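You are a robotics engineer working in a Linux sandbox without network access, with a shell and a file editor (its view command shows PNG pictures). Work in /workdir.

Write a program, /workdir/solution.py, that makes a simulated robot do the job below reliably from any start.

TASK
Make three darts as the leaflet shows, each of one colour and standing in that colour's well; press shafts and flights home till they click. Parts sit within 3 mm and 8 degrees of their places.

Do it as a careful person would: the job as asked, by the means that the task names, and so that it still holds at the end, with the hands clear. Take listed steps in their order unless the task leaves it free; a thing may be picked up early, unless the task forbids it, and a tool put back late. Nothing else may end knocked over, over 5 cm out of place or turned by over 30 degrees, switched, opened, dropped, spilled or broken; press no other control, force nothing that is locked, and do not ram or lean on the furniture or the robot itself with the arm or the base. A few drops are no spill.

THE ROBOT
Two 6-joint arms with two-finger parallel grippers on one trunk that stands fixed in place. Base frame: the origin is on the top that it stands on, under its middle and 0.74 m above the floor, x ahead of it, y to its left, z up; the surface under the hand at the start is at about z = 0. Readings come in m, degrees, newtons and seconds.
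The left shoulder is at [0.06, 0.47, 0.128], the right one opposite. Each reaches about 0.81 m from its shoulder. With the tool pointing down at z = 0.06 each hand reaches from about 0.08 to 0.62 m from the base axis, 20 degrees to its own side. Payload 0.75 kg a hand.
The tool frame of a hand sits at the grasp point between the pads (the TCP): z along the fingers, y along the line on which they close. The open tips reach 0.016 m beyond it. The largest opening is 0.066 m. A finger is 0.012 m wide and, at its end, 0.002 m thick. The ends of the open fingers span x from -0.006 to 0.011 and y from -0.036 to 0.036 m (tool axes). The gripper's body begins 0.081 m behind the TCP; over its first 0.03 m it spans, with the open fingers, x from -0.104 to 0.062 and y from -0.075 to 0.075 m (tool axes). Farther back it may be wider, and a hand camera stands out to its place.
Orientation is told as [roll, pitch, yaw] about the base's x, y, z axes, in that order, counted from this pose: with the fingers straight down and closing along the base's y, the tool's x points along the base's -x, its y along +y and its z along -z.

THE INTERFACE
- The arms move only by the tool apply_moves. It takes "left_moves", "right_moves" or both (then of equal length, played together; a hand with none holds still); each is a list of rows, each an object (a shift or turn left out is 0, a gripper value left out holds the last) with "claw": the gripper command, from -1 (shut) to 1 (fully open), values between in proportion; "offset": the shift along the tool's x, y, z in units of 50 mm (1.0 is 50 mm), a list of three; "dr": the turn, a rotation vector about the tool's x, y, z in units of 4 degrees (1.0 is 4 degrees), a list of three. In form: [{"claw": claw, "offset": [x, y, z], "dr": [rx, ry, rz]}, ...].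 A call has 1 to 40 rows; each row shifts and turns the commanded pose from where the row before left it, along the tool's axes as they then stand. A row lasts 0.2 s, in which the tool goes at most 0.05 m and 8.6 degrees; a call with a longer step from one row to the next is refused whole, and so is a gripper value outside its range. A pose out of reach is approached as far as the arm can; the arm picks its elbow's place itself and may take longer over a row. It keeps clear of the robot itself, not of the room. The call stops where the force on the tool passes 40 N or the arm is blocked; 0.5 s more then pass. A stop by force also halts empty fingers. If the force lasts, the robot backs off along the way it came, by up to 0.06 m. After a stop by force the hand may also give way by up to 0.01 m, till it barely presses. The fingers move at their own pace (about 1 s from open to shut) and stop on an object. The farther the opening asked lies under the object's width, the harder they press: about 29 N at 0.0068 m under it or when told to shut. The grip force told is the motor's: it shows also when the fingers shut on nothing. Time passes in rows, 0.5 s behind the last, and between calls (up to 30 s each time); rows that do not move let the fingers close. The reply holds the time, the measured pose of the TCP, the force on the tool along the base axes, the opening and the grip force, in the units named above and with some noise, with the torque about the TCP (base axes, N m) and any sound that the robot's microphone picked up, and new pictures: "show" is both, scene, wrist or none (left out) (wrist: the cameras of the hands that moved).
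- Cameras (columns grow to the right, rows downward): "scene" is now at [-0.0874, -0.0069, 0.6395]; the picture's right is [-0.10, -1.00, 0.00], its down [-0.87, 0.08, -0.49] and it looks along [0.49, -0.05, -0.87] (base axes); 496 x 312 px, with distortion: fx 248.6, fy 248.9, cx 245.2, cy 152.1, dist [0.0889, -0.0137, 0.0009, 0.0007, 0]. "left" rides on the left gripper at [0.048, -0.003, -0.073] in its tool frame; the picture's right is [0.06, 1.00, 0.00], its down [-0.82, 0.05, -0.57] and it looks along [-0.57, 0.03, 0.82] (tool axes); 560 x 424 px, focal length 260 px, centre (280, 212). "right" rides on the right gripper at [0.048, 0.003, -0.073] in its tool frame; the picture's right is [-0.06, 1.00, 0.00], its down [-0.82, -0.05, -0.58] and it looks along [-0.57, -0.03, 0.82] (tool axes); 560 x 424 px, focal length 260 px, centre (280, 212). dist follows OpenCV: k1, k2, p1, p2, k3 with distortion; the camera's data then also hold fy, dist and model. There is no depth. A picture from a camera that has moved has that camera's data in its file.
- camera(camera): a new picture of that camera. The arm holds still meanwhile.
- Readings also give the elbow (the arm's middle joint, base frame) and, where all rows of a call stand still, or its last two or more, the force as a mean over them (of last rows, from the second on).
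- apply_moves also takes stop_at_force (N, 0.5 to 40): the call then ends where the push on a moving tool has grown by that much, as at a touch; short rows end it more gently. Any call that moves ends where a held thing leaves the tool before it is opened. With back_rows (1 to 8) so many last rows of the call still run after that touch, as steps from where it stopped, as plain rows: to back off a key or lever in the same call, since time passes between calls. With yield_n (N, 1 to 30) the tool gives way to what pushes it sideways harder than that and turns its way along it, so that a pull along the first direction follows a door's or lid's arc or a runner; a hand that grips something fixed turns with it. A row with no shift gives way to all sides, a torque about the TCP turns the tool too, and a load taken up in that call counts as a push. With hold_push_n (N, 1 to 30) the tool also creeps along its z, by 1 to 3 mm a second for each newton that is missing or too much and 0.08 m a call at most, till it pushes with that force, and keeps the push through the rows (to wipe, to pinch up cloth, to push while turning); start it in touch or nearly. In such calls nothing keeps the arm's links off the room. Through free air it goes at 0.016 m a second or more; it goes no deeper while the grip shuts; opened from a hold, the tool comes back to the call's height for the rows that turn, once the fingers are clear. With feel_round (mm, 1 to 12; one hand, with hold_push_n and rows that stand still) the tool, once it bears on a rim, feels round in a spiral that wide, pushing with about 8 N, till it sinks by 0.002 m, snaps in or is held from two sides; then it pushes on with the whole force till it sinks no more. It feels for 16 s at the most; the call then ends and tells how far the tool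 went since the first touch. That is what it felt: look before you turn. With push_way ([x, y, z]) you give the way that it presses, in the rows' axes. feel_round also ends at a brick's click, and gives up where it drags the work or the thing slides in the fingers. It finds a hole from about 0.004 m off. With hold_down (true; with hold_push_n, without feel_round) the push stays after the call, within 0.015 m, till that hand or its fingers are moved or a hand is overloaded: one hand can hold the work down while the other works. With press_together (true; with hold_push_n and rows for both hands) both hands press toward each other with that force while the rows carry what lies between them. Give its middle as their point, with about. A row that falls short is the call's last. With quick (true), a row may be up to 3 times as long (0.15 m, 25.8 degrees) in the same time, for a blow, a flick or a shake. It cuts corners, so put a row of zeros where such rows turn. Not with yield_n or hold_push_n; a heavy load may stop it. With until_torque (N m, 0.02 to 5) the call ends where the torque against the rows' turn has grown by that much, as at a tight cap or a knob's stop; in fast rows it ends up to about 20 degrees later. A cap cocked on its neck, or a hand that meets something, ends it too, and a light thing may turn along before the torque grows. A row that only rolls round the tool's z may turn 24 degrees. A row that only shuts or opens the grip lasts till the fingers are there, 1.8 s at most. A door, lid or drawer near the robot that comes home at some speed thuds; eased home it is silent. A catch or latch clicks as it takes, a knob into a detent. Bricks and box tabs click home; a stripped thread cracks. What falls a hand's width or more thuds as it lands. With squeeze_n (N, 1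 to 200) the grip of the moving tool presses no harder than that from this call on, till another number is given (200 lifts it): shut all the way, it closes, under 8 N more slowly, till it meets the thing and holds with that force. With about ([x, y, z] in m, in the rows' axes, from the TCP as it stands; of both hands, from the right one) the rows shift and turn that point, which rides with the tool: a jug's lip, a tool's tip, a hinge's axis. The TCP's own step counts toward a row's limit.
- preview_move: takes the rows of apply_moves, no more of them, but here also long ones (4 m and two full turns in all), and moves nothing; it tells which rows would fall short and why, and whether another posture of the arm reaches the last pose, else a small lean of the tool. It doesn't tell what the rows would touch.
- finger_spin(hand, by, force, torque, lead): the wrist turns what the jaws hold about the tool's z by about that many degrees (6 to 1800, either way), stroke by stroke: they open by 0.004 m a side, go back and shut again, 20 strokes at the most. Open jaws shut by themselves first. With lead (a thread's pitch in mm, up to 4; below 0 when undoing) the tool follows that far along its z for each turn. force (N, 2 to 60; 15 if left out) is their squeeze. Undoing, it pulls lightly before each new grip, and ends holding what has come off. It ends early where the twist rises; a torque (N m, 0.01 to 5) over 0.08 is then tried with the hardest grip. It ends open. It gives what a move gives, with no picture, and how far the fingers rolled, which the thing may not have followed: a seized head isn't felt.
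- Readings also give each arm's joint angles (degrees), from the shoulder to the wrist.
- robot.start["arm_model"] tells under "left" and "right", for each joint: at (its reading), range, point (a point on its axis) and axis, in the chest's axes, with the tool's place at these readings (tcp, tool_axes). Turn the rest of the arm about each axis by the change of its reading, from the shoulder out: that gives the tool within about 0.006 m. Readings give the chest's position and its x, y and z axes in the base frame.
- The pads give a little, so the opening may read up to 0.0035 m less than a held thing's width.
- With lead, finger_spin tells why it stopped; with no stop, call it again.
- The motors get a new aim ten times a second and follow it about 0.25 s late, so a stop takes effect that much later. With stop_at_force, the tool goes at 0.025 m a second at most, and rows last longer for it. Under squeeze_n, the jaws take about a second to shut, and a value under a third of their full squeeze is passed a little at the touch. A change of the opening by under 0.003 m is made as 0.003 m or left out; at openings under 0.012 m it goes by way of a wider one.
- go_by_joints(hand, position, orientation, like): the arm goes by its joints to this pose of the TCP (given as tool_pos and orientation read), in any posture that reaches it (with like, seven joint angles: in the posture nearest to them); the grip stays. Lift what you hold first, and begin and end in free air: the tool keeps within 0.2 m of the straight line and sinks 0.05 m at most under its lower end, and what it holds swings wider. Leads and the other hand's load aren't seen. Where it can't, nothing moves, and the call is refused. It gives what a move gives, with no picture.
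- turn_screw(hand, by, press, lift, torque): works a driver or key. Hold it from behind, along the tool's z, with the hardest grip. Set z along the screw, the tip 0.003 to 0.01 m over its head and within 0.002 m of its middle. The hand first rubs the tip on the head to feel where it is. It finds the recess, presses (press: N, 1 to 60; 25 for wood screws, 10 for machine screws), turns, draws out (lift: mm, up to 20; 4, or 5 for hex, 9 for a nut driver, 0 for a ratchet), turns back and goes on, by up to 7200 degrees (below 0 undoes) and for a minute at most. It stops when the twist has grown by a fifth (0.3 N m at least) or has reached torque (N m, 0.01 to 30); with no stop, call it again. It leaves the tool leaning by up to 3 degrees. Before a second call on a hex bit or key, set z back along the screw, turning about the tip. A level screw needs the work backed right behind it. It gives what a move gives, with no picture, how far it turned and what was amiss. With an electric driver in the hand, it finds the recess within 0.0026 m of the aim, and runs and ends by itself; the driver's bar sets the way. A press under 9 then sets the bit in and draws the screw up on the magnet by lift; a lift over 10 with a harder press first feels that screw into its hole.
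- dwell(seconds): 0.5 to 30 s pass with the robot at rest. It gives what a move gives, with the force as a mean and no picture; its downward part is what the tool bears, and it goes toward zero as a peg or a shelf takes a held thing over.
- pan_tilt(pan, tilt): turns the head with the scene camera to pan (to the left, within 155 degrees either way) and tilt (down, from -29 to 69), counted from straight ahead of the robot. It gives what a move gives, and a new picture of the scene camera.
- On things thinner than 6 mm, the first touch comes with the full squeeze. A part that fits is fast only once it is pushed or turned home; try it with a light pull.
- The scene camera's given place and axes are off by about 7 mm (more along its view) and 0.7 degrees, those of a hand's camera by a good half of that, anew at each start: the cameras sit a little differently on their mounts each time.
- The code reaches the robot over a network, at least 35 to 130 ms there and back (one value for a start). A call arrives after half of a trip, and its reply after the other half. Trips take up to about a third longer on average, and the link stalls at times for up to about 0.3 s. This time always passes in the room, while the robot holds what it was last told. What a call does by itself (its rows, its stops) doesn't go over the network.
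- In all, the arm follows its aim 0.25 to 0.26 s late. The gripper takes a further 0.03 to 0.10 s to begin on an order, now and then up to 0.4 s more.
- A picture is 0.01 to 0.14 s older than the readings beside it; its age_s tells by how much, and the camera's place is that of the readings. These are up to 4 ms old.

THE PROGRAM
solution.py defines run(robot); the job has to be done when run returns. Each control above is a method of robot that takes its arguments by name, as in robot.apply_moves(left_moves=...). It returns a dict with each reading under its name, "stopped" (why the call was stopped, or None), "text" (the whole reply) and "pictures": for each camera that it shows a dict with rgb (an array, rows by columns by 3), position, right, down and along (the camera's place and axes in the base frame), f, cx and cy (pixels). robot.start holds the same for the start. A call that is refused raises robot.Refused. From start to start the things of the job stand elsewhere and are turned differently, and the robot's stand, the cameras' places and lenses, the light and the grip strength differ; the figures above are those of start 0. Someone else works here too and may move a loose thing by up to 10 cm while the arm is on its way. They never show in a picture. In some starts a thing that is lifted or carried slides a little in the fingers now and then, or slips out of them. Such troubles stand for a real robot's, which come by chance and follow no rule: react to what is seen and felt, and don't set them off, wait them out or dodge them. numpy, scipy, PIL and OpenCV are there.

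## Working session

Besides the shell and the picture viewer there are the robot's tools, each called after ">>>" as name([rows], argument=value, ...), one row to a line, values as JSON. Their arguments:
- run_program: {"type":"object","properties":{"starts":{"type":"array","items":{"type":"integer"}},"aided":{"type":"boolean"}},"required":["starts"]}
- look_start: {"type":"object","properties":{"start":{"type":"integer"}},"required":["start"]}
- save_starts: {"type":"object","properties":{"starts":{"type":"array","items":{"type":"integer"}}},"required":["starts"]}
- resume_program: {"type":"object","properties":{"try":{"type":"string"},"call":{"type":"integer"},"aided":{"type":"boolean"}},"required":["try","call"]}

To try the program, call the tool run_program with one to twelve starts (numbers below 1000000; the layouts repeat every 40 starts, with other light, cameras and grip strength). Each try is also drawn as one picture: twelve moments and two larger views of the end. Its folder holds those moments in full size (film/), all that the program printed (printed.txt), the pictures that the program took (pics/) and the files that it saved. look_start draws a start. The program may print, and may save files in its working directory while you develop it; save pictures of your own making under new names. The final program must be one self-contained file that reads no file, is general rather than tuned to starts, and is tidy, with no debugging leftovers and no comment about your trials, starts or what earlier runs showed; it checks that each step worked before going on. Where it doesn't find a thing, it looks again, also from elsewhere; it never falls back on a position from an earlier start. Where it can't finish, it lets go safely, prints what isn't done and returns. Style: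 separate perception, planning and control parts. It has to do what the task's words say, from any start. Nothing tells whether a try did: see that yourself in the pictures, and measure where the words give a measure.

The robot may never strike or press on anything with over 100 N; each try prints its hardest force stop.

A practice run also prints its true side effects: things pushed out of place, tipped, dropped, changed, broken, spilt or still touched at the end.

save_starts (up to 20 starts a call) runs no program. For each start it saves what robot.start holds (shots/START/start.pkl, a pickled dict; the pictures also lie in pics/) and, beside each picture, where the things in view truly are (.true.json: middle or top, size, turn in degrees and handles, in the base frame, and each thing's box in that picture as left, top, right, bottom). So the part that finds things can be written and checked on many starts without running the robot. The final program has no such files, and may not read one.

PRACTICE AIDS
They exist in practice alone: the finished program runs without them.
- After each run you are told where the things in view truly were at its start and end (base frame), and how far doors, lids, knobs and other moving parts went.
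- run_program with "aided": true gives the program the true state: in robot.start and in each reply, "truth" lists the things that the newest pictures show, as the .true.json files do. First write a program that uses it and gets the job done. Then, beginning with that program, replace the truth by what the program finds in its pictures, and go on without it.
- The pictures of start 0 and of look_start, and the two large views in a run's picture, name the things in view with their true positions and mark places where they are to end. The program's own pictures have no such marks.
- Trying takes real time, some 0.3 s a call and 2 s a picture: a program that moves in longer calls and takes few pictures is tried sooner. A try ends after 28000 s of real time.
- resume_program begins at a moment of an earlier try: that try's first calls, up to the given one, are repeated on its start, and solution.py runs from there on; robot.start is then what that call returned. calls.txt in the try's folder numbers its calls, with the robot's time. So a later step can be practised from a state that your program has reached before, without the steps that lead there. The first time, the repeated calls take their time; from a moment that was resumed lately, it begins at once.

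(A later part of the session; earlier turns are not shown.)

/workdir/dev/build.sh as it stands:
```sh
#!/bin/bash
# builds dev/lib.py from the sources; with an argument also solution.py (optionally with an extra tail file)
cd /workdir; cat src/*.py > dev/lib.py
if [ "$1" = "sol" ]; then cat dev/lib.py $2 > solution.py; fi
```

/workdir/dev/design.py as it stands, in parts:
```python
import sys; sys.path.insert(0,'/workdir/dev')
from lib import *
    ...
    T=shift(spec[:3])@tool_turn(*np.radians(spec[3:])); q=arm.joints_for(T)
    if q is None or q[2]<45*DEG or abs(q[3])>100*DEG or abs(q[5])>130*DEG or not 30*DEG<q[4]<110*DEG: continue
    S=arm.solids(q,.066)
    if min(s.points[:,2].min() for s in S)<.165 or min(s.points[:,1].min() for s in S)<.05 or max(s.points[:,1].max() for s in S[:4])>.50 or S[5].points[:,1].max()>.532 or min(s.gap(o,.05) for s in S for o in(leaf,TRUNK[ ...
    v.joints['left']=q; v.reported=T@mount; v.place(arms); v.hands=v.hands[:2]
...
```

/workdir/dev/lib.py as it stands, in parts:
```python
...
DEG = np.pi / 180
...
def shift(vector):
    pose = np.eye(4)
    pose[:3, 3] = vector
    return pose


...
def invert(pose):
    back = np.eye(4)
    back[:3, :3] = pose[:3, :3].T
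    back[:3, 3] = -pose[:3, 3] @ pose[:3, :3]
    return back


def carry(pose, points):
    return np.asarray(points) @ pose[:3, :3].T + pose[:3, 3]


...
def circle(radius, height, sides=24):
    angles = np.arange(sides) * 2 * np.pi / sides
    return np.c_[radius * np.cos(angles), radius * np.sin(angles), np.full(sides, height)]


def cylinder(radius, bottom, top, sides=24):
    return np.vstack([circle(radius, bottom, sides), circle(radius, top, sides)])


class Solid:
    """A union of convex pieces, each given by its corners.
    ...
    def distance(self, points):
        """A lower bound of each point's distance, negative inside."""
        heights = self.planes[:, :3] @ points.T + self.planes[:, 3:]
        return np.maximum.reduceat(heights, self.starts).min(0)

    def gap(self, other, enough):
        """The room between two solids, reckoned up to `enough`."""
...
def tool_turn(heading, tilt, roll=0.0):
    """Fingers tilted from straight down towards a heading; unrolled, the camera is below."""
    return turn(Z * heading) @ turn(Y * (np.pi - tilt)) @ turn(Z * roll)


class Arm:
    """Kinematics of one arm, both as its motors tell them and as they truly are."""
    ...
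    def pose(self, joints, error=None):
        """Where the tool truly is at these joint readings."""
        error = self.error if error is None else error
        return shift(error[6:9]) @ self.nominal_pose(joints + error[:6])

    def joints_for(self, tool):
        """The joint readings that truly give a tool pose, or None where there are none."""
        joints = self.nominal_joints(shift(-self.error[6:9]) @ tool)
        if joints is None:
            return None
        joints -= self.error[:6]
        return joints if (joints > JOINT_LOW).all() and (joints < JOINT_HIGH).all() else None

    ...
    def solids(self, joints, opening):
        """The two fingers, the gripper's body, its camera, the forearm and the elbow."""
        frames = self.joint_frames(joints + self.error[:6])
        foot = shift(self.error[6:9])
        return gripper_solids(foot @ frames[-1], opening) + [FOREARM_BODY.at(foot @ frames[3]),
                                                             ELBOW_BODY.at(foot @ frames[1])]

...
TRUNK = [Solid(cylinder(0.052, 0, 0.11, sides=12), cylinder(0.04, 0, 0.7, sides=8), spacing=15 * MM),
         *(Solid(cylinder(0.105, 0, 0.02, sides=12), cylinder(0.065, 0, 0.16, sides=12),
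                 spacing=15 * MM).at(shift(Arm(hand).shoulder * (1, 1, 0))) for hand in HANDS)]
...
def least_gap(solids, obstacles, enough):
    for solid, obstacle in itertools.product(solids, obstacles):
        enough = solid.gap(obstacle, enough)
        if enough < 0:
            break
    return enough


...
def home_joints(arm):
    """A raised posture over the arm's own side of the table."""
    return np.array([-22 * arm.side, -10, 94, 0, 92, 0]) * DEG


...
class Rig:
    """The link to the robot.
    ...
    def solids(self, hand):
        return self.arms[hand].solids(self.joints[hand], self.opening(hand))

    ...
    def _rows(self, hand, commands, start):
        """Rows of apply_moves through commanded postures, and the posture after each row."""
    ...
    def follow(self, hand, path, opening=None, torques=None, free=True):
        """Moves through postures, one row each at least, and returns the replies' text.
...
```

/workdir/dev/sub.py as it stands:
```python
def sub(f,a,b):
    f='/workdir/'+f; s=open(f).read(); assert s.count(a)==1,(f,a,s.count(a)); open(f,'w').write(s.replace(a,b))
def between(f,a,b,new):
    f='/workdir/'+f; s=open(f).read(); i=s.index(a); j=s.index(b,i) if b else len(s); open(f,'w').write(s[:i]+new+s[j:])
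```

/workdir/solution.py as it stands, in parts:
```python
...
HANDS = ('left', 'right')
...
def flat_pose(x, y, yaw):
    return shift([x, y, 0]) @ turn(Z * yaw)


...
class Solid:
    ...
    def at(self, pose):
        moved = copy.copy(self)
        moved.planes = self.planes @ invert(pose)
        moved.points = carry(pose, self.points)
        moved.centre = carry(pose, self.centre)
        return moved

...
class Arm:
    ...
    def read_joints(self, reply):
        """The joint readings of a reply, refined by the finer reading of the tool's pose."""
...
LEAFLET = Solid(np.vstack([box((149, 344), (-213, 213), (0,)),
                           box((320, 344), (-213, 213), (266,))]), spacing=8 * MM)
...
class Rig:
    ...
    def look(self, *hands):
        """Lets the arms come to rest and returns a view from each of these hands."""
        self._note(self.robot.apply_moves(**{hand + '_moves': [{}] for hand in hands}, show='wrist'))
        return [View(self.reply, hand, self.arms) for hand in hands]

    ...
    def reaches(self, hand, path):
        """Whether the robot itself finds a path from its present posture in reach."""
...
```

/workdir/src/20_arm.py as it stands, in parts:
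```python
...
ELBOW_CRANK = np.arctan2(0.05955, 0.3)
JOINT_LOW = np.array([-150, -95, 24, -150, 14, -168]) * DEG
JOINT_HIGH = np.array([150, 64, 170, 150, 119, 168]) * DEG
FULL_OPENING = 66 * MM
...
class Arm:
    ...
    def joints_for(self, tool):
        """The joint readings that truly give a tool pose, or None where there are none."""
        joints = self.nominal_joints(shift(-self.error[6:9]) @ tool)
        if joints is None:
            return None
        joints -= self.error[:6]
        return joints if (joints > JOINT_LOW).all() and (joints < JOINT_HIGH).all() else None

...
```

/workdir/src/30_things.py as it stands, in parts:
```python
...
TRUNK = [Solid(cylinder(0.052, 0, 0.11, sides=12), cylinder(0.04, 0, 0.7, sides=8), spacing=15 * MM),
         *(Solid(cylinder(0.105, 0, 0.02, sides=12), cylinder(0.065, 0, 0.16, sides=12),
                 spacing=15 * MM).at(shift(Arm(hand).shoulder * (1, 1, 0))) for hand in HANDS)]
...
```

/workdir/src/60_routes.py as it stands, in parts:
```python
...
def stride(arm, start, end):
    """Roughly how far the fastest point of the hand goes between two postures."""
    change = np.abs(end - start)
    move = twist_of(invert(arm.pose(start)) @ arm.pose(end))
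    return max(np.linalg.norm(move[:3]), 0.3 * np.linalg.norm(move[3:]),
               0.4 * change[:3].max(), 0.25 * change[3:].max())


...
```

>>> run_program(starts=[0], aided=true)

```text
start 0: the program ran to its end; ended at 53 s after 51 calls; force stops 0; side effects: none; picture: runs/013_start0/film.png
truly, at the start (base frame, m): dart stand middle [0.261, -0.023, 0.016], turned -106.0 degrees; red dart nose middle [0.374, 0.088, 0.014], turned -58.0 degrees; brass collar middle [0.368, -0.278, 0.015], turned -52.0 degrees; blue dart nose middle [0.422, 0.338, 0.023], turned -147.0 degrees; brass collar middle [0.471, -0.266, 0.007], turned 90.0 degrees; green dart nose middle [0.326, 0.34, 0.023], turned 80.0 degrees; brass collar middle [0.283, -0.386, 0.015], turned -54.0 degrees; red dart shaft middle [0.358, 0.17, 0.071], turned -88.0 degrees; red dart flight middle [0.212, -0.213, 0.023], turned -39.0 degrees; blue dart shaft middle [0.354, 0.3, 0.071], turned -88.0 degrees; blue dart flight middle [0.405, -0.164, 0.014], turned -176.0 degrees; green dart shaft middle [0.356, 0.235, 0.071], turned -88.0 degrees; green dart flight middle [0.402, -0.45, 0.014], turned 93.0 degrees; shaft board middle [0.296, 0.233, 0.017], turned -88.0 degrees; dart leaflet middle [0.55, -0.026, 0.133], turned -88.0 degrees; flight board middle [0.311, -0.298, 0.011], turned -88.0 degrees
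truly, at the end (base frame, m): dart stand middle [0.261, -0.023, 0.016], turned -106.0 degrees; red dart nose middle [0.374, 0.088, 0.014], turned -58.0 degrees; brass collar middle [0.368, -0.278, 0.015], turned -52.0 degrees; blue dart nose middle [0.422, 0.338, 0.023], turned -147.0 degrees; brass collar middle [0.471, -0.266, 0.007], turned 90.0 degrees; green dart nose middle [0.326, 0.34, 0.023], turned 80.0 degrees; brass collar middle [0.283, -0.386, 0.015], turned -54.0 degrees; red dart shaft middle [0.358, 0.17, 0.071], turned -88.0 degrees; red dart flight middle [0.212, -0.213, 0.023], turned -39.0 degrees; blue dart shaft middle [0.354, 0.3, 0.071], turned -88.0 degrees; blue dart flight middle [0.405, -0.164, 0.014], turned -176.0 degrees; green dart shaft middle [0.356, 0.235, 0.071], turned -88.0 degrees; green dart flight middle [0.402, -0.45, 0.014], turned 93.0 degrees; flight board middle [0.311, -0.298, 0.011], turned -88.0 degrees; shaft board middle [0.296, 0.233, 0.017], turned -88.0 degrees; dart leaflet middle [0.55, -0.026, 0.133], turned -88.0 degrees
not in reach left 0.18 0.23
not in reach right 0.18 0.23
52.4
```

```bash
cd /workdir; cat > tmp/exp_prev.py <<'E'
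def run(robot):
    import pickle
    rig=Rig(robot); log=[]; rng=np.random.default_rng(0)
    rig.follow('left',[home_joints(rig.arms['left'])])
    arm=rig.arms['right']; rig.follow('right',[home_joints(arm)])
    def probe(tag,lo,hi,n):
        k=0
        while k<n:
            q=arm.joints_for(shift(rng.uniform(lo,hi))@tool_turn(rng.uniform(-3.2,3.2),rng.uniform(0,1.1),rng.choice([0,np.pi,rng.uniform(-3,3)])))
            if q is None: continue
            S=arm.solids(q,.066)
            if least_gap(S,TRUNK+rig.solids('left'),.1)>(.03 if tag!='other' else .01) and tag!='any': continue
            rows,Q=rig._rows('right',[q],rig.command['right'])
            if len(rows)>40: continue
            k+=1; log.append((tag,Q,rig.joints['left'],robot.preview_move(right_moves=rows)['text']))
    probe('mast',(.05,-.2,.01),(.25,.05,.22),120)
    probe('foot',(.1,-.55,.01),(.25,-.25,.1),60)
    probe('any',(.12,-.52,.01),(.55,.1,.25),120)
    la=rig.arms['left']; rig.follow('left',[la.joints_for(shift([.28,0,.22])@tool_turn(-1.1,.5))])
    probe('other',(.15,-.1,.05),(.45,.1,.3),80)
    pickle.dump(log,open('log.pkl','wb'))
E
dev/build.sh sol tmp/exp_prev.py
```

```text
(no output)
```

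>>> run_program(starts=[0], aided=true)

```text
start 0: the program ran to its end; ended at 73 s after 383 calls; force stops 0; side effects: none; picture: runs/014_start0/film.png
truly, at the start (base frame, m): dart stand middle [0.261, -0.023, 0.016], turned -106.0 degrees; red dart nose middle [0.374, 0.088, 0.014], turned -58.0 degrees; brass collar middle [0.368, -0.278, 0.015], turned -52.0 degrees; blue dart nose middle [0.422, 0.338, 0.023], turned -147.0 degrees; brass collar middle [0.471, -0.266, 0.007], turned 90.0 degrees; green dart nose middle [0.326, 0.34, 0.023], turned 80.0 degrees; brass collar middle [0.283, -0.386, 0.015], turned -54.0 degrees; red dart shaft middle [0.358, 0.17, 0.071], turned -88.0 degrees; red dart flight middle [0.212, -0.213, 0.023], turned -39.0 degrees; blue dart shaft middle [0.354, 0.3, 0.071], turned -88.0 degrees; blue dart flight middle [0.405, -0.164, 0.014], turned -176.0 degrees; green dart shaft middle [0.356, 0.235, 0.071], turned -88.0 degrees; green dart flight middle [0.402, -0.45, 0.014], turned 93.0 degrees; shaft board middle [0.296, 0.233, 0.017], turned -88.0 degrees; dart leaflet middle [0.55, -0.026, 0.133], turned -88.0 degrees; flight board middle [0.311, -0.298, 0.011], turned -88.0 degrees
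truly, at the end (base frame, m): dart stand middle [0.261, -0.023, 0.016], turned -106.0 degrees; red dart nose middle [0.374, 0.088, 0.014], turned -58.0 degrees; brass collar middle [0.368, -0.278, 0.015], turned -52.0 degrees; blue dart nose middle [0.422, 0.338, 0.023], turned -147.0 degrees; brass collar middle [0.471, -0.266, 0.007], turned 90.0 degrees; green dart nose middle [0.326, 0.34, 0.023], turned 80.0 degrees; brass collar middle [0.283, -0.386, 0.015], turned -54.0 degrees; red dart shaft middle [0.358, 0.17, 0.071], turned -88.0 degrees; red dart flight middle [0.212, -0.213, 0.023], turned -39.0 degrees; blue dart shaft middle [0.354, 0.3, 0.071], turned -88.0 degrees; blue dart flight middle [0.405, -0.164, 0.014], turned -176.0 degrees; green dart shaft middle [0.356, 0.235, 0.071], turned -88.0 degrees; green dart flight middle [0.402, -0.45, 0.014], turned 93.0 degrees; flight board middle [0.311, -0.298, 0.011], turned -88.0 degrees; dart leaflet middle [0.55, -0.026, 0.133], turned -88.0 degrees; shaft board middle [0.296, 0.233, 0.017], turned -88.0 degrees
```

```bash
cd /workdir; python - <<'E'
import pickle,re,collections
log=pickle.load(open('runs/014_start0/log.pkl','rb'))
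c=collections.Counter((l[0],re.sub(r'[-\d.]+','#',l[3])[:330]) for l in log)
for k,v in c.most_common(14): print(v,k)
print([l[3] for l in log if 'short' in l[3]][0])
E
```

```text
109 ('any', 'every row is in reach')
37 ('other', 'every row is in reach')
20 ('mast', "right hand would fall short: row #, # (row #: the arm would meet the robot's body; short by # m and # degrees; no clear posture reaches the last pose from here; it does with the tool turned by [#, #, #] degrees about the base axes)")
15 ('mast', "right hand would fall short: row #, #, #, # (row #: the arm would meet the robot's body; short by # m and # degrees; no clear posture reaches the last pose from here)")
15 ('foot', 'every row is in reach')
13 ('mast', 'every row is in reach')
11 ('mast', "right hand would fall short: row # (row #: the arm would meet the robot's body; short by # m and # degrees; no clear posture reaches the last pose from here; it does with the tool turned by [#, #, #] degrees about the base axes)")
10 ('mast', "right hand would fall short: row #, #, # (row #: the arm would meet the robot's body; short by # m and # degrees; no clear posture reaches the last pose from here; it does with the tool turned by [#, #, #] degrees about the base axes)")
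9 ('mast', "right hand would fall short: row #, #, #, #, # (row #: the arm would meet the robot's body; short by # m and # degrees; no clear posture reaches the last pose from here)")
9 ('mast', "right hand would fall short: row #, #, # (row #: the arm would meet the robot's body; short by # m and # degrees; no clear posture reaches the last pose from here)")
9 ('foot', "right hand would fall short: row # (row #: the arm would meet the robot's body; short by # m and # degrees; no clear posture reaches the last pose from here)")
9 ('foot', "right hand would fall short: row #, #, # (row #: the arm would meet the robot's body; short by # m and # degrees; no clear posture reaches the last pose from here)")
8 ('foot', "right hand would fall short: row # (row #: the arm would meet the robot's body; short by # m and # degrees; no clear posture reaches the last pose from here; it does with the tool turned by [#, #, #] degrees about the base axes)")
7 ('mast', "right hand would fall short: row #, #, #, #, #, # (row #: the arm would meet the robot's body; short by # m and # degrees; no clear posture reaches the last pose from here)")
right hand would fall short: row 14 (row 14: the arm would meet the robot's body; short by 0.017 m and 4.0 degrees; no clear posture reaches the last pose from here; it does with the tool turned by [-17.0, 18.0, 17.0] degrees about the base axes)
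```

```bash
cd /workdir; cat > tmp/t.py <<'E'
import sys; sys.path.insert(0,'/workdir/dev')
from lib import *
import pickle,re
np.set_printoptions(precision=0,suppress=True,linewidth=200)
log=pickle.load(open('runs/014_start0/log.pkl','rb')); arm=Arm('right'); la=Arm('left')
D=[]
for tag,Q,ql,t in log:
    m=re.search(r'short: row (\d+)',t); k=int(m.group(1))-1 if m else len(Q)
    for i in range(max(0,k-2),min(k+1,len(Q))):
        S=arm.solids(Q[i],.066); D.append((tag,i<k,S,la.solids(ql,.066),Q[i],t))
def rep(name,f,sel):
    g=np.array([(d[1],f(d)) for d in D if sel(d)]); ok=g[g[:,0]==1,1]*1000; bad=g[g[:,0]==0,1]*1000
    print(name,'ok low',np.sort(ok)[[0,1,2,5,10,20]],'bad high',np.sort(bad)[::-1][:22])
near=lambda d:[least_gap(d[2],o,.2) for o in([TRUNK[0]],[TRUNK[2]],d[3])]
for d in D: pass
N=[np.argmin(np.array(near(d))-[.04,0,0]) for d in D]; D=[d+(n,) for d,n in zip(D,N)]
rep('mast',lambda d:least_gap(d[2],[TRUNK[0]],.2),lambda d:d[6]==0)
for r0,h0,r1,lean in((.075,.13,.06,0),(.085,.14,.06,0),(.085,.14,.05,-.05),(.07,.2,.07,0),(.08,.15,.07,-.1)):
    M=Solid(cylinder(r0,0,h0,12),np.vstack([circle(r1,.1,12),circle(r1,.7,12)+X*lean]),spacing=.01)
    rep('mast %s'%((r0,h0,r1,lean),),lambda d:least_gap(d[2],[M],.2),lambda d:d[6]==0)
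rep('foot',lambda d:least_gap(d[2],[TRUNK[2]],.2),lambda d:d[6]==1)
rep('other',lambda d:least_gap(d[2],d[3],.2),lambda d:d[6]==2)
for n,o in((0,TRUNK[0]),(1,TRUNK[2])):
  for d in sorted([d for d in D if not d[1] and d[6]==n],key=lambda d:-least_gap(d[2],[o],.2))[:8]:
    P=np.vstack([s.points for s in d[2]]); i=np.argmin(o.distance(P))
    print(n,np.array([s.gap(o,.2) for s in d[2]])*1000,P[i]*1000,carry(invert(arm.pose(d[4])),P[i])*1000,d[4]/DEG,d[5][40:85])
E
python tmp/t.py
```

```text
mast ok low [-15.  -8.  -2.   7.  13.  21.] bad high [75. 73. 69. 69. 68. 68. 66. 64. 64. 63. 63. 61. 61. 59. 59. 58. 58. 58. 56. 55. 54. 54.]
mast (0.075, 0.13, 0.06, 0) ok low [-36. -28. -22. -12.  -7.   5.] bad high [56. 52. 52. 52. 52. 51. 50. 48. 48. 47. 47. 45. 45. 45. 44. 43. 42. 40. 40. 40. 38. 38.]
mast (0.085, 0.14, 0.06, 0) ok low [-46. -30. -29. -18.  -8.   3.] bad high [54. 52. 52. 51. 50. 48. 48. 45. 44. 43. 42. 42. 40. 40. 40. 38. 38. 38. 38. 38. 37. 37.]
mast (0.085, 0.14, 0.05, -0.05) ok low [-46. -30. -29. -17.  -1.   8.] bad high [72. 68. 67. 64. 63. 62. 62. 61. 60. 58. 58. 57. 55. 54. 54. 53. 53. 52. 52. 52. 50. 49.]
mast (0.07, 0.2, 0.07, 0) ok low [-38. -35. -32. -17.  -8.  -3.] bad high [53. 51. 47. 47. 46. 46. 45. 45. 43. 42. 41. 40. 40. 38. 38. 37. 37. 35. 34. 33. 32. 32.]
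mast (0.08, 0.15, 0.07, -0.1) ok low [-44. -27. -25. -13.  -4.   5.] bad high [77. 69. 65. 64. 63. 63. 62. 59. 58. 58. 56. 53. 52. 51. 51. 48. 48. 48. 48. 48. 47. 47.]
foot ok low [-35. -28. -19. -14.  -5.   2.] bad high [67. 60. 40. 36. 28. 26. 23. 21. 20. 18. 18. 18. 18. 17. 16. 15. 14. 14. 13. 12. 11. 10.]
other ok low [-26. -22. -22. -22. -21. -18.] bad high [ -0.  -0.  -1.  -1.  -2.  -3.  -3.  -4.  -6.  -6.  -7.  -8.  -9.  -9. -11. -12. -12. -13. -13. -13. -14. -14.]
0 [150. 116.  75. 104.  78. 200.] [ 82. -98. 212.] [  25.   37. -225.] [ 79.  12. 118. -65.  49. 111.]  16, 17 (row 14: the arm would meet the robot
0 [102.  90.  73.  84.  75. 200.] [  82. -108.  159.] [ 62.  13. -95.] [ 80.   3. 119. -15.  49.  97.]  12, 13 (row 10: the arm would meet the robot
0 [200. 200.  69. 121.  74. 200.] [106. -70. 168.] [  30.   11. -228.] [ 78.  22. 112. -46.  82. 119.]  14, 15 (row 12: the arm would meet the robot
0 [148. 148.  69.  90.  83. 200.] [123. -18. 284.] [  33.   14. -226.] [ 77.  19.  94. -20.  86. 105.] 11, 12 (row 9: the arm would meet the robot's
0 [117. 117.  93.  74.  68. 113.] [113.  -3. 263.] [  63.  -40. -184.] [ 79.  40.  60. -21. 104.  65.]  14, 15 (row 12: the arm would meet the robot
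0 [116. 140.  68. 159.  87. 200.] [ 99. -89.  66.] [-125.  -25. -137.] [  78.   13.  122. -118.   36.  -26.]  30, 31, 32 (row 28: the arm would meet the r
0 [200. 179.  66. 154.  78. 200.] [102. -82. 294.] [  29.   17. -229.] [ 78.   7. 108. -35.  93.  94.]  13, 14, 15, 16 (row 11: the arm would meet t
0 [179. 147.  64. 119.  67. 200.] [ 96. -67. 385.] [  29.    8. -233.] [ 80.   5.  94. -22. 107.  95.]  13, 14, 15, 16 (row 11: the arm would meet t
1 [151.  81.  67. 132.  69. 152.] [  68. -336.  229.] [  -0.   55. -226.] [ 79. -15. 150. -65.  56. -44.]  24, 25 (row 22: the arm would meet the robot
1 [ 73. 140.  60.  84.  83. 155.] [ 144. -363.  160.] [ 20. -75. -97.] [ 80. -12. 146. -58.  74. 126.] (row 12: the arm would meet the robot's body;
1 [ 90.  40.  86. 121. 182.  94.] [ 139. -403.  199.] [-9. 39.  9.] [ 77. -45. 132. -20.  94. -92.]  21, 22, 23, 24, 25, 26, 27, 28 (row 19: the 
1 [ 36.  47.  42.  37.  94. 149.] [ 161. -462.  171.] [ 62. -13. -70.] [-12. -19. 144.  10.  80.  16.] row 9: the arm would meet the robot's body; s
1 [ 28.  65.  30.  60.  97. 141.] [ 146. -510.  169.] [ 20. -75. -70.] [-10. -24. 144.  -1.  73.  59.]  14 (row 12: the arm would meet the robot's b
1 [ 26.  69.  76.  74. 100. 167.] [ 127. -583.   45.] [  9. -37.  11.] [-70.  -1. 138.  17.  79.   3.]  17, 18, 19, 20, 21, 22, 23, 24, 25 (row 15: 
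1 [ 29.  60.  23.  74.  96. 146.] [ 139. -425.  177.] [-19. -75. -70.] [ 40. -21. 142.  -4.  78.  99.]  13, 14 (row 11: the arm would meet the robot
1 [112.  21.  26.  75.  60. 167.] [ 144. -381.   41.] [-28.  62. -48.] [ 79.  -1. 153. -52.  64. -25.] (row 19: the arm would meet the robot's body;
```

```bash
cd /workdir; cat >> tmp/t.py <<'E'
print('-----')
ok=sorted([d for d in D if d[1]],key=lambda d:-d[4][0])
for d in ok[:8]: print(d[4]/DEG)
D=[d for d in D if d[4][0]<75*DEG]
rep('mast',lambda d:least_gap(d[2],[TRUNK[0]],.2),lambda d:d[6]==0)
rep('foot',lambda d:least_gap(d[2],[TRUNK[2]],.2),lambda d:d[6]==1)
for n,o in((0,TRUNK[0]),(1,TRUNK[2])):
  for d in sorted([d for d in D if not d[1] and d[6]==n],key=lambda d:-least_gap(d[2],[o],.2))[:7]:
    P=np.vstack([s.points for s in d[2]]); i=np.argmin(o.distance(P))
    print(n,np.array([s.gap(o,.2) for s in d[2]])*1000,P[i]*1000,carry(invert(arm.pose(d[4])),P[i])*1000,d[4]/DEG,d[5][40:85])
E
python tmp/t.py | sed -n '/-----/,$p'
```

```text
-----
[ 77. -24. 140. -51.  84.  23.]
[ 77.  22.  85. -43.  92. 109.]
[77. 23. 84. 16. 97. 33.]
[  77.    6.  102.   -4.   60. -145.]
[ 77.  -9. 109. -24.  58. -95.]
[ 77.  11.  91. -29.  65. -93.]
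[  77.   19.   89.    0.   71. -121.]
[77. 20. 75. 10. 99. 32.]
mast ok low [-15.  -2.   2.  13.  19.  27.] bad high []
foot ok low [-35. -28. -19. -14.  -5.   2.] bad high [36. 28. 26. 23. 20. 18. 18. 18. 18. 17. 16. 15. 14. 14. 13. 12. 11.  9.  8.  7.  6.  6.]
1 [ 36.  47.  42.  37.  94. 149.] [ 161. -462.  171.] [ 62. -13. -70.] [-12. -19. 144.  10.  80.  16.] row 9: the arm would meet the robot's body; s
1 [ 28.  65.  30.  60.  97. 141.] [ 146. -510.  169.] [ 20. -75. -70.] [-10. -24. 144.  -1.  73.  59.]  14 (row 12: the arm would meet the robot's b
1 [ 26.  69.  76.  74. 100. 167.] [ 127. -583.   45.] [  9. -37.  11.] [-70.  -1. 138.  17.  79.   3.]  17, 18, 19, 20, 21, 22, 23, 24, 25 (row 15: 
1 [ 29.  60.  23.  74.  96. 146.] [ 139. -425.  177.] [-19. -75. -70.] [ 40. -21. 142.  -4.  78.  99.]  13, 14 (row 11: the arm would meet the robot
1 [ 58.  27.  20.  84.  49. 141.] [  60. -380.   80.] [-114.   25.  -92.] [ 62. -24. 158. -30.  44. -99.]  23: the arm would meet the robot's body; sho
1 [ 63.  18.  17.  33.  91. 122.] [  94. -395.  139.] [ 25.  62. -43.] [ 61. -34. 147. -11.  74. -34.]  13, 14, 15 (row 11: the arm would meet the r
1 [ 34.  18.  56.  53.  90. 163.] [ 123. -381.   41.] [-5. 35. 16.] [ 58.  -5. 141. -11.  81.  -8.] 11 (row 9: the arm would meet the robot's bod
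```

```bash
cd /workdir; PYTHONPATH=dev python - <<'E'
from sub import *
sub('src/20_arm.py','''JOINT_LOW = np.array([-150, -95, 24, -150, 14, -168]) * DEG
JOINT_HIGH = np.array([150, 64, 170, 150, 119, 168]) * DEG''','''# Usable joint ranges; the waist counts towards the robot's middle.
JOINT_LOW = np.array([-50, -60, 24, -150, 14, -166]) * DEG
JOINT_HIGH = np.array([75.5, 64, 152, 150, 119, 166]) * DEG''')
sub('src/20_arm.py','''        return joints if (joints > JOINT_LOW).all() and (joints < JOINT_HIGH).all() else None''','''        ranged = joints * (-self.side, 1, 1, 1, 1, 1)
        return joints if (ranged > JOINT_LOW).all() and (ranged < JOINT_HIGH).all() else None''')
sub('src/30_things.py','cylinder(0.065, 0, 0.16, sides=12)','cylinder(0.08, 0, 0.19, sides=12)')
sub('dev/design.py',"q[2]<45*DEG or","q[2]<45*DEG or q[0]<-73*DEG or")
sub('dev/design.py',"S[5].points[:,1].max()>.532","S[5].points[:,1].max()>.53")
E
dev/build.sh; export OMP_NUM_THREADS=1; (python dev/design.py 1 |tail -11 > tmp/d1.txt 2>&1; python dev/design.py 3 |tail -11>> tmp/d1.txt ) & python dev/design.py 2|tail -11; python dev/design.py 4|tail -11; wait; cat tmp/d1.txt
```

```text
err mm 0.32509766744053326 miss 0.05229321539571423 min cover [1.065 1.474 1.789 2.675] rings 4.555555555555555
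17.15158883153077
(0.17, 0.2, 0.23, 120, 20, 120) [-66.  -0.  92.  -2. 108. -67.] 0.0
(0.32, 0.13, 0.22, -50, 20, -120) [ -53.    0.   94.    1.   66. -123.] 0.0
(0.33, 0.19, 0.24, -120, 50, -180) [-23.   4.  96. -50.  89. -78.] 1.0
(0.38, 0.16, 0.24, 10, 30, 150) [-56.   7.  84.  28.  77.  81.] 0.7777777777777778
(0.41, 0.33, 0.21, 70, 50, -120) [-44.  12.  92.  45.  98. 124.] 0.0
(0.34, 0.38, 0.2, 100, 40, -160) [-36.   4. 100.  28. 106.  65.] 0.0
(0.31, 0.39, 0.2, 170, 30, -90) [-16.   1.  99.  -3. 110.  84.] 0.7777777777777778
(0.31, 0.36, 0.2, -90, 30, 0) [ -2. -20. 121. -31.  79.  94.] 1.0
(0.39, 0.27, 0.23, -130, 50, -30) [-11.  16.  82. -44. 106.  86.] 1.0
err mm 0.3106164825885476 miss 0.059727485420250255 min cover [0.804 1.424 1.791 2.612] rings 4.555555555555555
18.804872465732828
(0.38, 0.26, 0.21, -140, 50, -160) [-14.  19.  81. -41. 109. -38.] 1.0
(0.24, 0.23, 0.21, 170, 30, 170) [-43.   4.  93. -16. 108. -44.] 0.0
(0.37, 0.22, 0.22, 70, 40, 10) [ -54.   20.   74.   34.  108. -110.] 0.0
(0.25, 0.3, 0.22, 80, 40, 170) [-60.  -3. 104.  26. 110.  32.] 0.0
(0.38, 0.36, 0.22, 60, 50, -120) [-45.  -1. 107.  48.  91. 129.] 0.0
(0.39, 0.16, 0.23, -10, 40, 140) [-55.  -1.  99.  33.  55.  82.] 0.7777777777777778
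(0.37, 0.14, 0.21, -140, 40, 10) [-31.  24.  68. -38. 100. 116.] 0.8888888888888888
(0.31, 0.33, 0.24, -80, 40, 10) [ -3. -24. 121. -40.  77.  94.] 1.0
(0.35, 0.38, 0.22, -140, 0, -50) [-17. -10. 103.  -0.  87.  73.] 0.8888888888888888
err mm 0.35102100380190154 miss 0.03740839938218771 min cover [1.23  1.57  1.84  2.981] rings 4.666666666666666
17.387746798148
(0.2, 0.18, 0.21, 130, 20, 110) [-62.   6.  89.  -4. 105. -82.] 0.0
(0.38, 0.3, 0.23, -130, 50, 130) [  -7.   13.   86.  -43.  108. -111.] 0.0
(0.23, 0.27, 0.23, -140, 50, -110) [-19.  -9. 113. -43. 102.  11.] 1.0
(0.41, 0.24, 0.21, -120, 40, -10) [-16.  15.  83. -39.  93.  96.] 1.0
(0.36, 0.4, 0.21, -170, 10, -80) [-11.  -3.  98.  -4.  95.  79.] 1.0
(0.35, 0.33, 0.23, 110, 10, -140) [-30.  -2.  93.   6.  97.  81.] 1.0
(0.4, 0.39, 0.23, 60, 50, -130) [-39.  -2. 106.  49.  88. 124.] 0.0
(0.32, 0.23, 0.23, 30, 30, 150) [-59.  -4.  99.  30.  85.  58.] 0.6666666666666666
(0.41, 0.41, 0.21, 80, 30, 170) [-25.   2.  96.  29.  91.  63.] 0.0
err mm 0.3208519786806174 miss 0.05508416833588009 min cover [1.091 1.249 1.805 2.579] rings 4.555555555555555
111.5233917414711
(0.32, 0.3, 0.23, -140, 40, -160) [-14.   2.  96. -33. 106. -36.] 0.8888888888888888
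(0.17, 0.4, 0.2, -150, 30, -80) [ -6. -30. 129. -18. 106.  63.] 1.0
(0.32, 0.28, 0.2, -110, 40, -10) [-13.  -7. 112. -40.  83.  95.] 1.0
(0.34, 0.12, 0.24, -150, 30, 0) [-39.  24.  60. -29. 106. 105.] 0.6666666666666666
(0.39, 0.41, 0.2, 160, 10, -90) [-11.   2.  93.   2.  94.  99.] 1.0
(0.41, 0.37, 0.22, 70, 40, 160) [-36.   4.  95.  38.  93.  52.] 0.0
(0.26, 0.31, 0.21, 70, 50, -180) [-64.  -1. 109.  35. 108.  46.] 0.0
(0.31, 0.23, 0.23, 50, 50, -120) [-67.   7.  95.  44. 102. 123.] 0.0
(0.34, 0.14, 0.19, -30, 30, 20) [-55.  -2. 105.  16.  51. -13.] 0.0
```

```bash
cd /workdir; cat >> src/60_routes.py <<'E'
def survey_joints(arm):
    """Raised postures that show the whole side of the table and turn every joint widely."""
    postures = ((-62, 6, 89, -4, 105, -82), (-7, 13, 86, -43, 108, -111), (-19, -9, 113, -43, 102, 11),
                (-16, 15, 83, -39, 93, 96), (-11, -3, 98, -4, 95, 79), (-30, -2, 93, 6, 97, 81),
                (-59, -4, 99, 30, 85, 58), (-39, -2, 106, 49, 88, 124), (-25, 2, 96, 29, 91, 63))
    return np.array(postures) * (arm.side, 1, 1, arm.side, 1, arm.side) * DEG


E
cat > tmp/exp_survey.py <<'E'
def run(robot):
    import pickle
    rig=Rig(robot); log=[]
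    rig.follow('right',[home_joints(rig.arms['right'])])
    for hand in HANDS:
        arm=rig.arms[hand]
        for q in survey_joints(arm):
            if not rig.reaches(hand,[q]): print('not in reach',hand,q/DEG); continue
            rig.follow(hand,[q]); q1=rig.joints[hand]
            v=rig.look(hand); log.append(dict(rig.reply,hand=hand,want=q,q1=q1,cmd=rig.command[hand],way=rig.way[hand].copy()))
    pickle.dump(log,open('log.pkl','wb'))
E
dev/build.sh sol tmp/exp_survey.py; cat > tmp/t.py <<'E'
import sys; sys.path.insert(0,'/workdir')
from solution import *
import pickle
arm=Arm('left'); Q=list(survey_joints(arm))
leaf=LEAFLET.at(flat_pose(.29,0,0))
def chk(a,b):
    R=[]
    for q in np.linspace(a,b,15):
        S=arm.solids(q,.066); R.append((min(s.points[:,2].min() for s in S),-max(s.points[:,1].max() for s in S),min(s.points[:,1].min() for s in S),least_gap(S,[leaf],.2),least_gap(S,TRUNK[:1],.2)))
    return np.min(R,0)
for a,b in zip(Q,Q[1:]): print(chk(a,b).round(3),round(stride(arm,a,b),2))
R=[]
for s in range(40):
    r=pickle.load(open('/workdir/shots/%d/start.pkl'%s,'rb')); R.append(chk(arm.read_joints(r),Q[0]))
print(np.min(R,0))
E
python tmp/t.py
```

```text
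[ 0.177 -0.503  0.077  0.102  0.16 ] 0.46
[ 0.195 -0.528  0.23   0.106  0.2  ] 0.66
[ 0.188 -0.528  0.187  0.073  0.2  ] 0.46
[ 0.179 -0.513  0.189  0.073  0.2  ] 0.22
[ 0.186 -0.518  0.181  0.141  0.2  ] 0.13
[ 0.206 -0.527  0.082  0.159  0.117] 0.2
[ 0.195 -0.527  0.082  0.129  0.117] 0.33
[ 0.192 -0.519  0.211  0.09   0.2  ] 0.41
[ 0.17944229 -0.50670398 -0.05602094  0.06751609  0.15810532]
```

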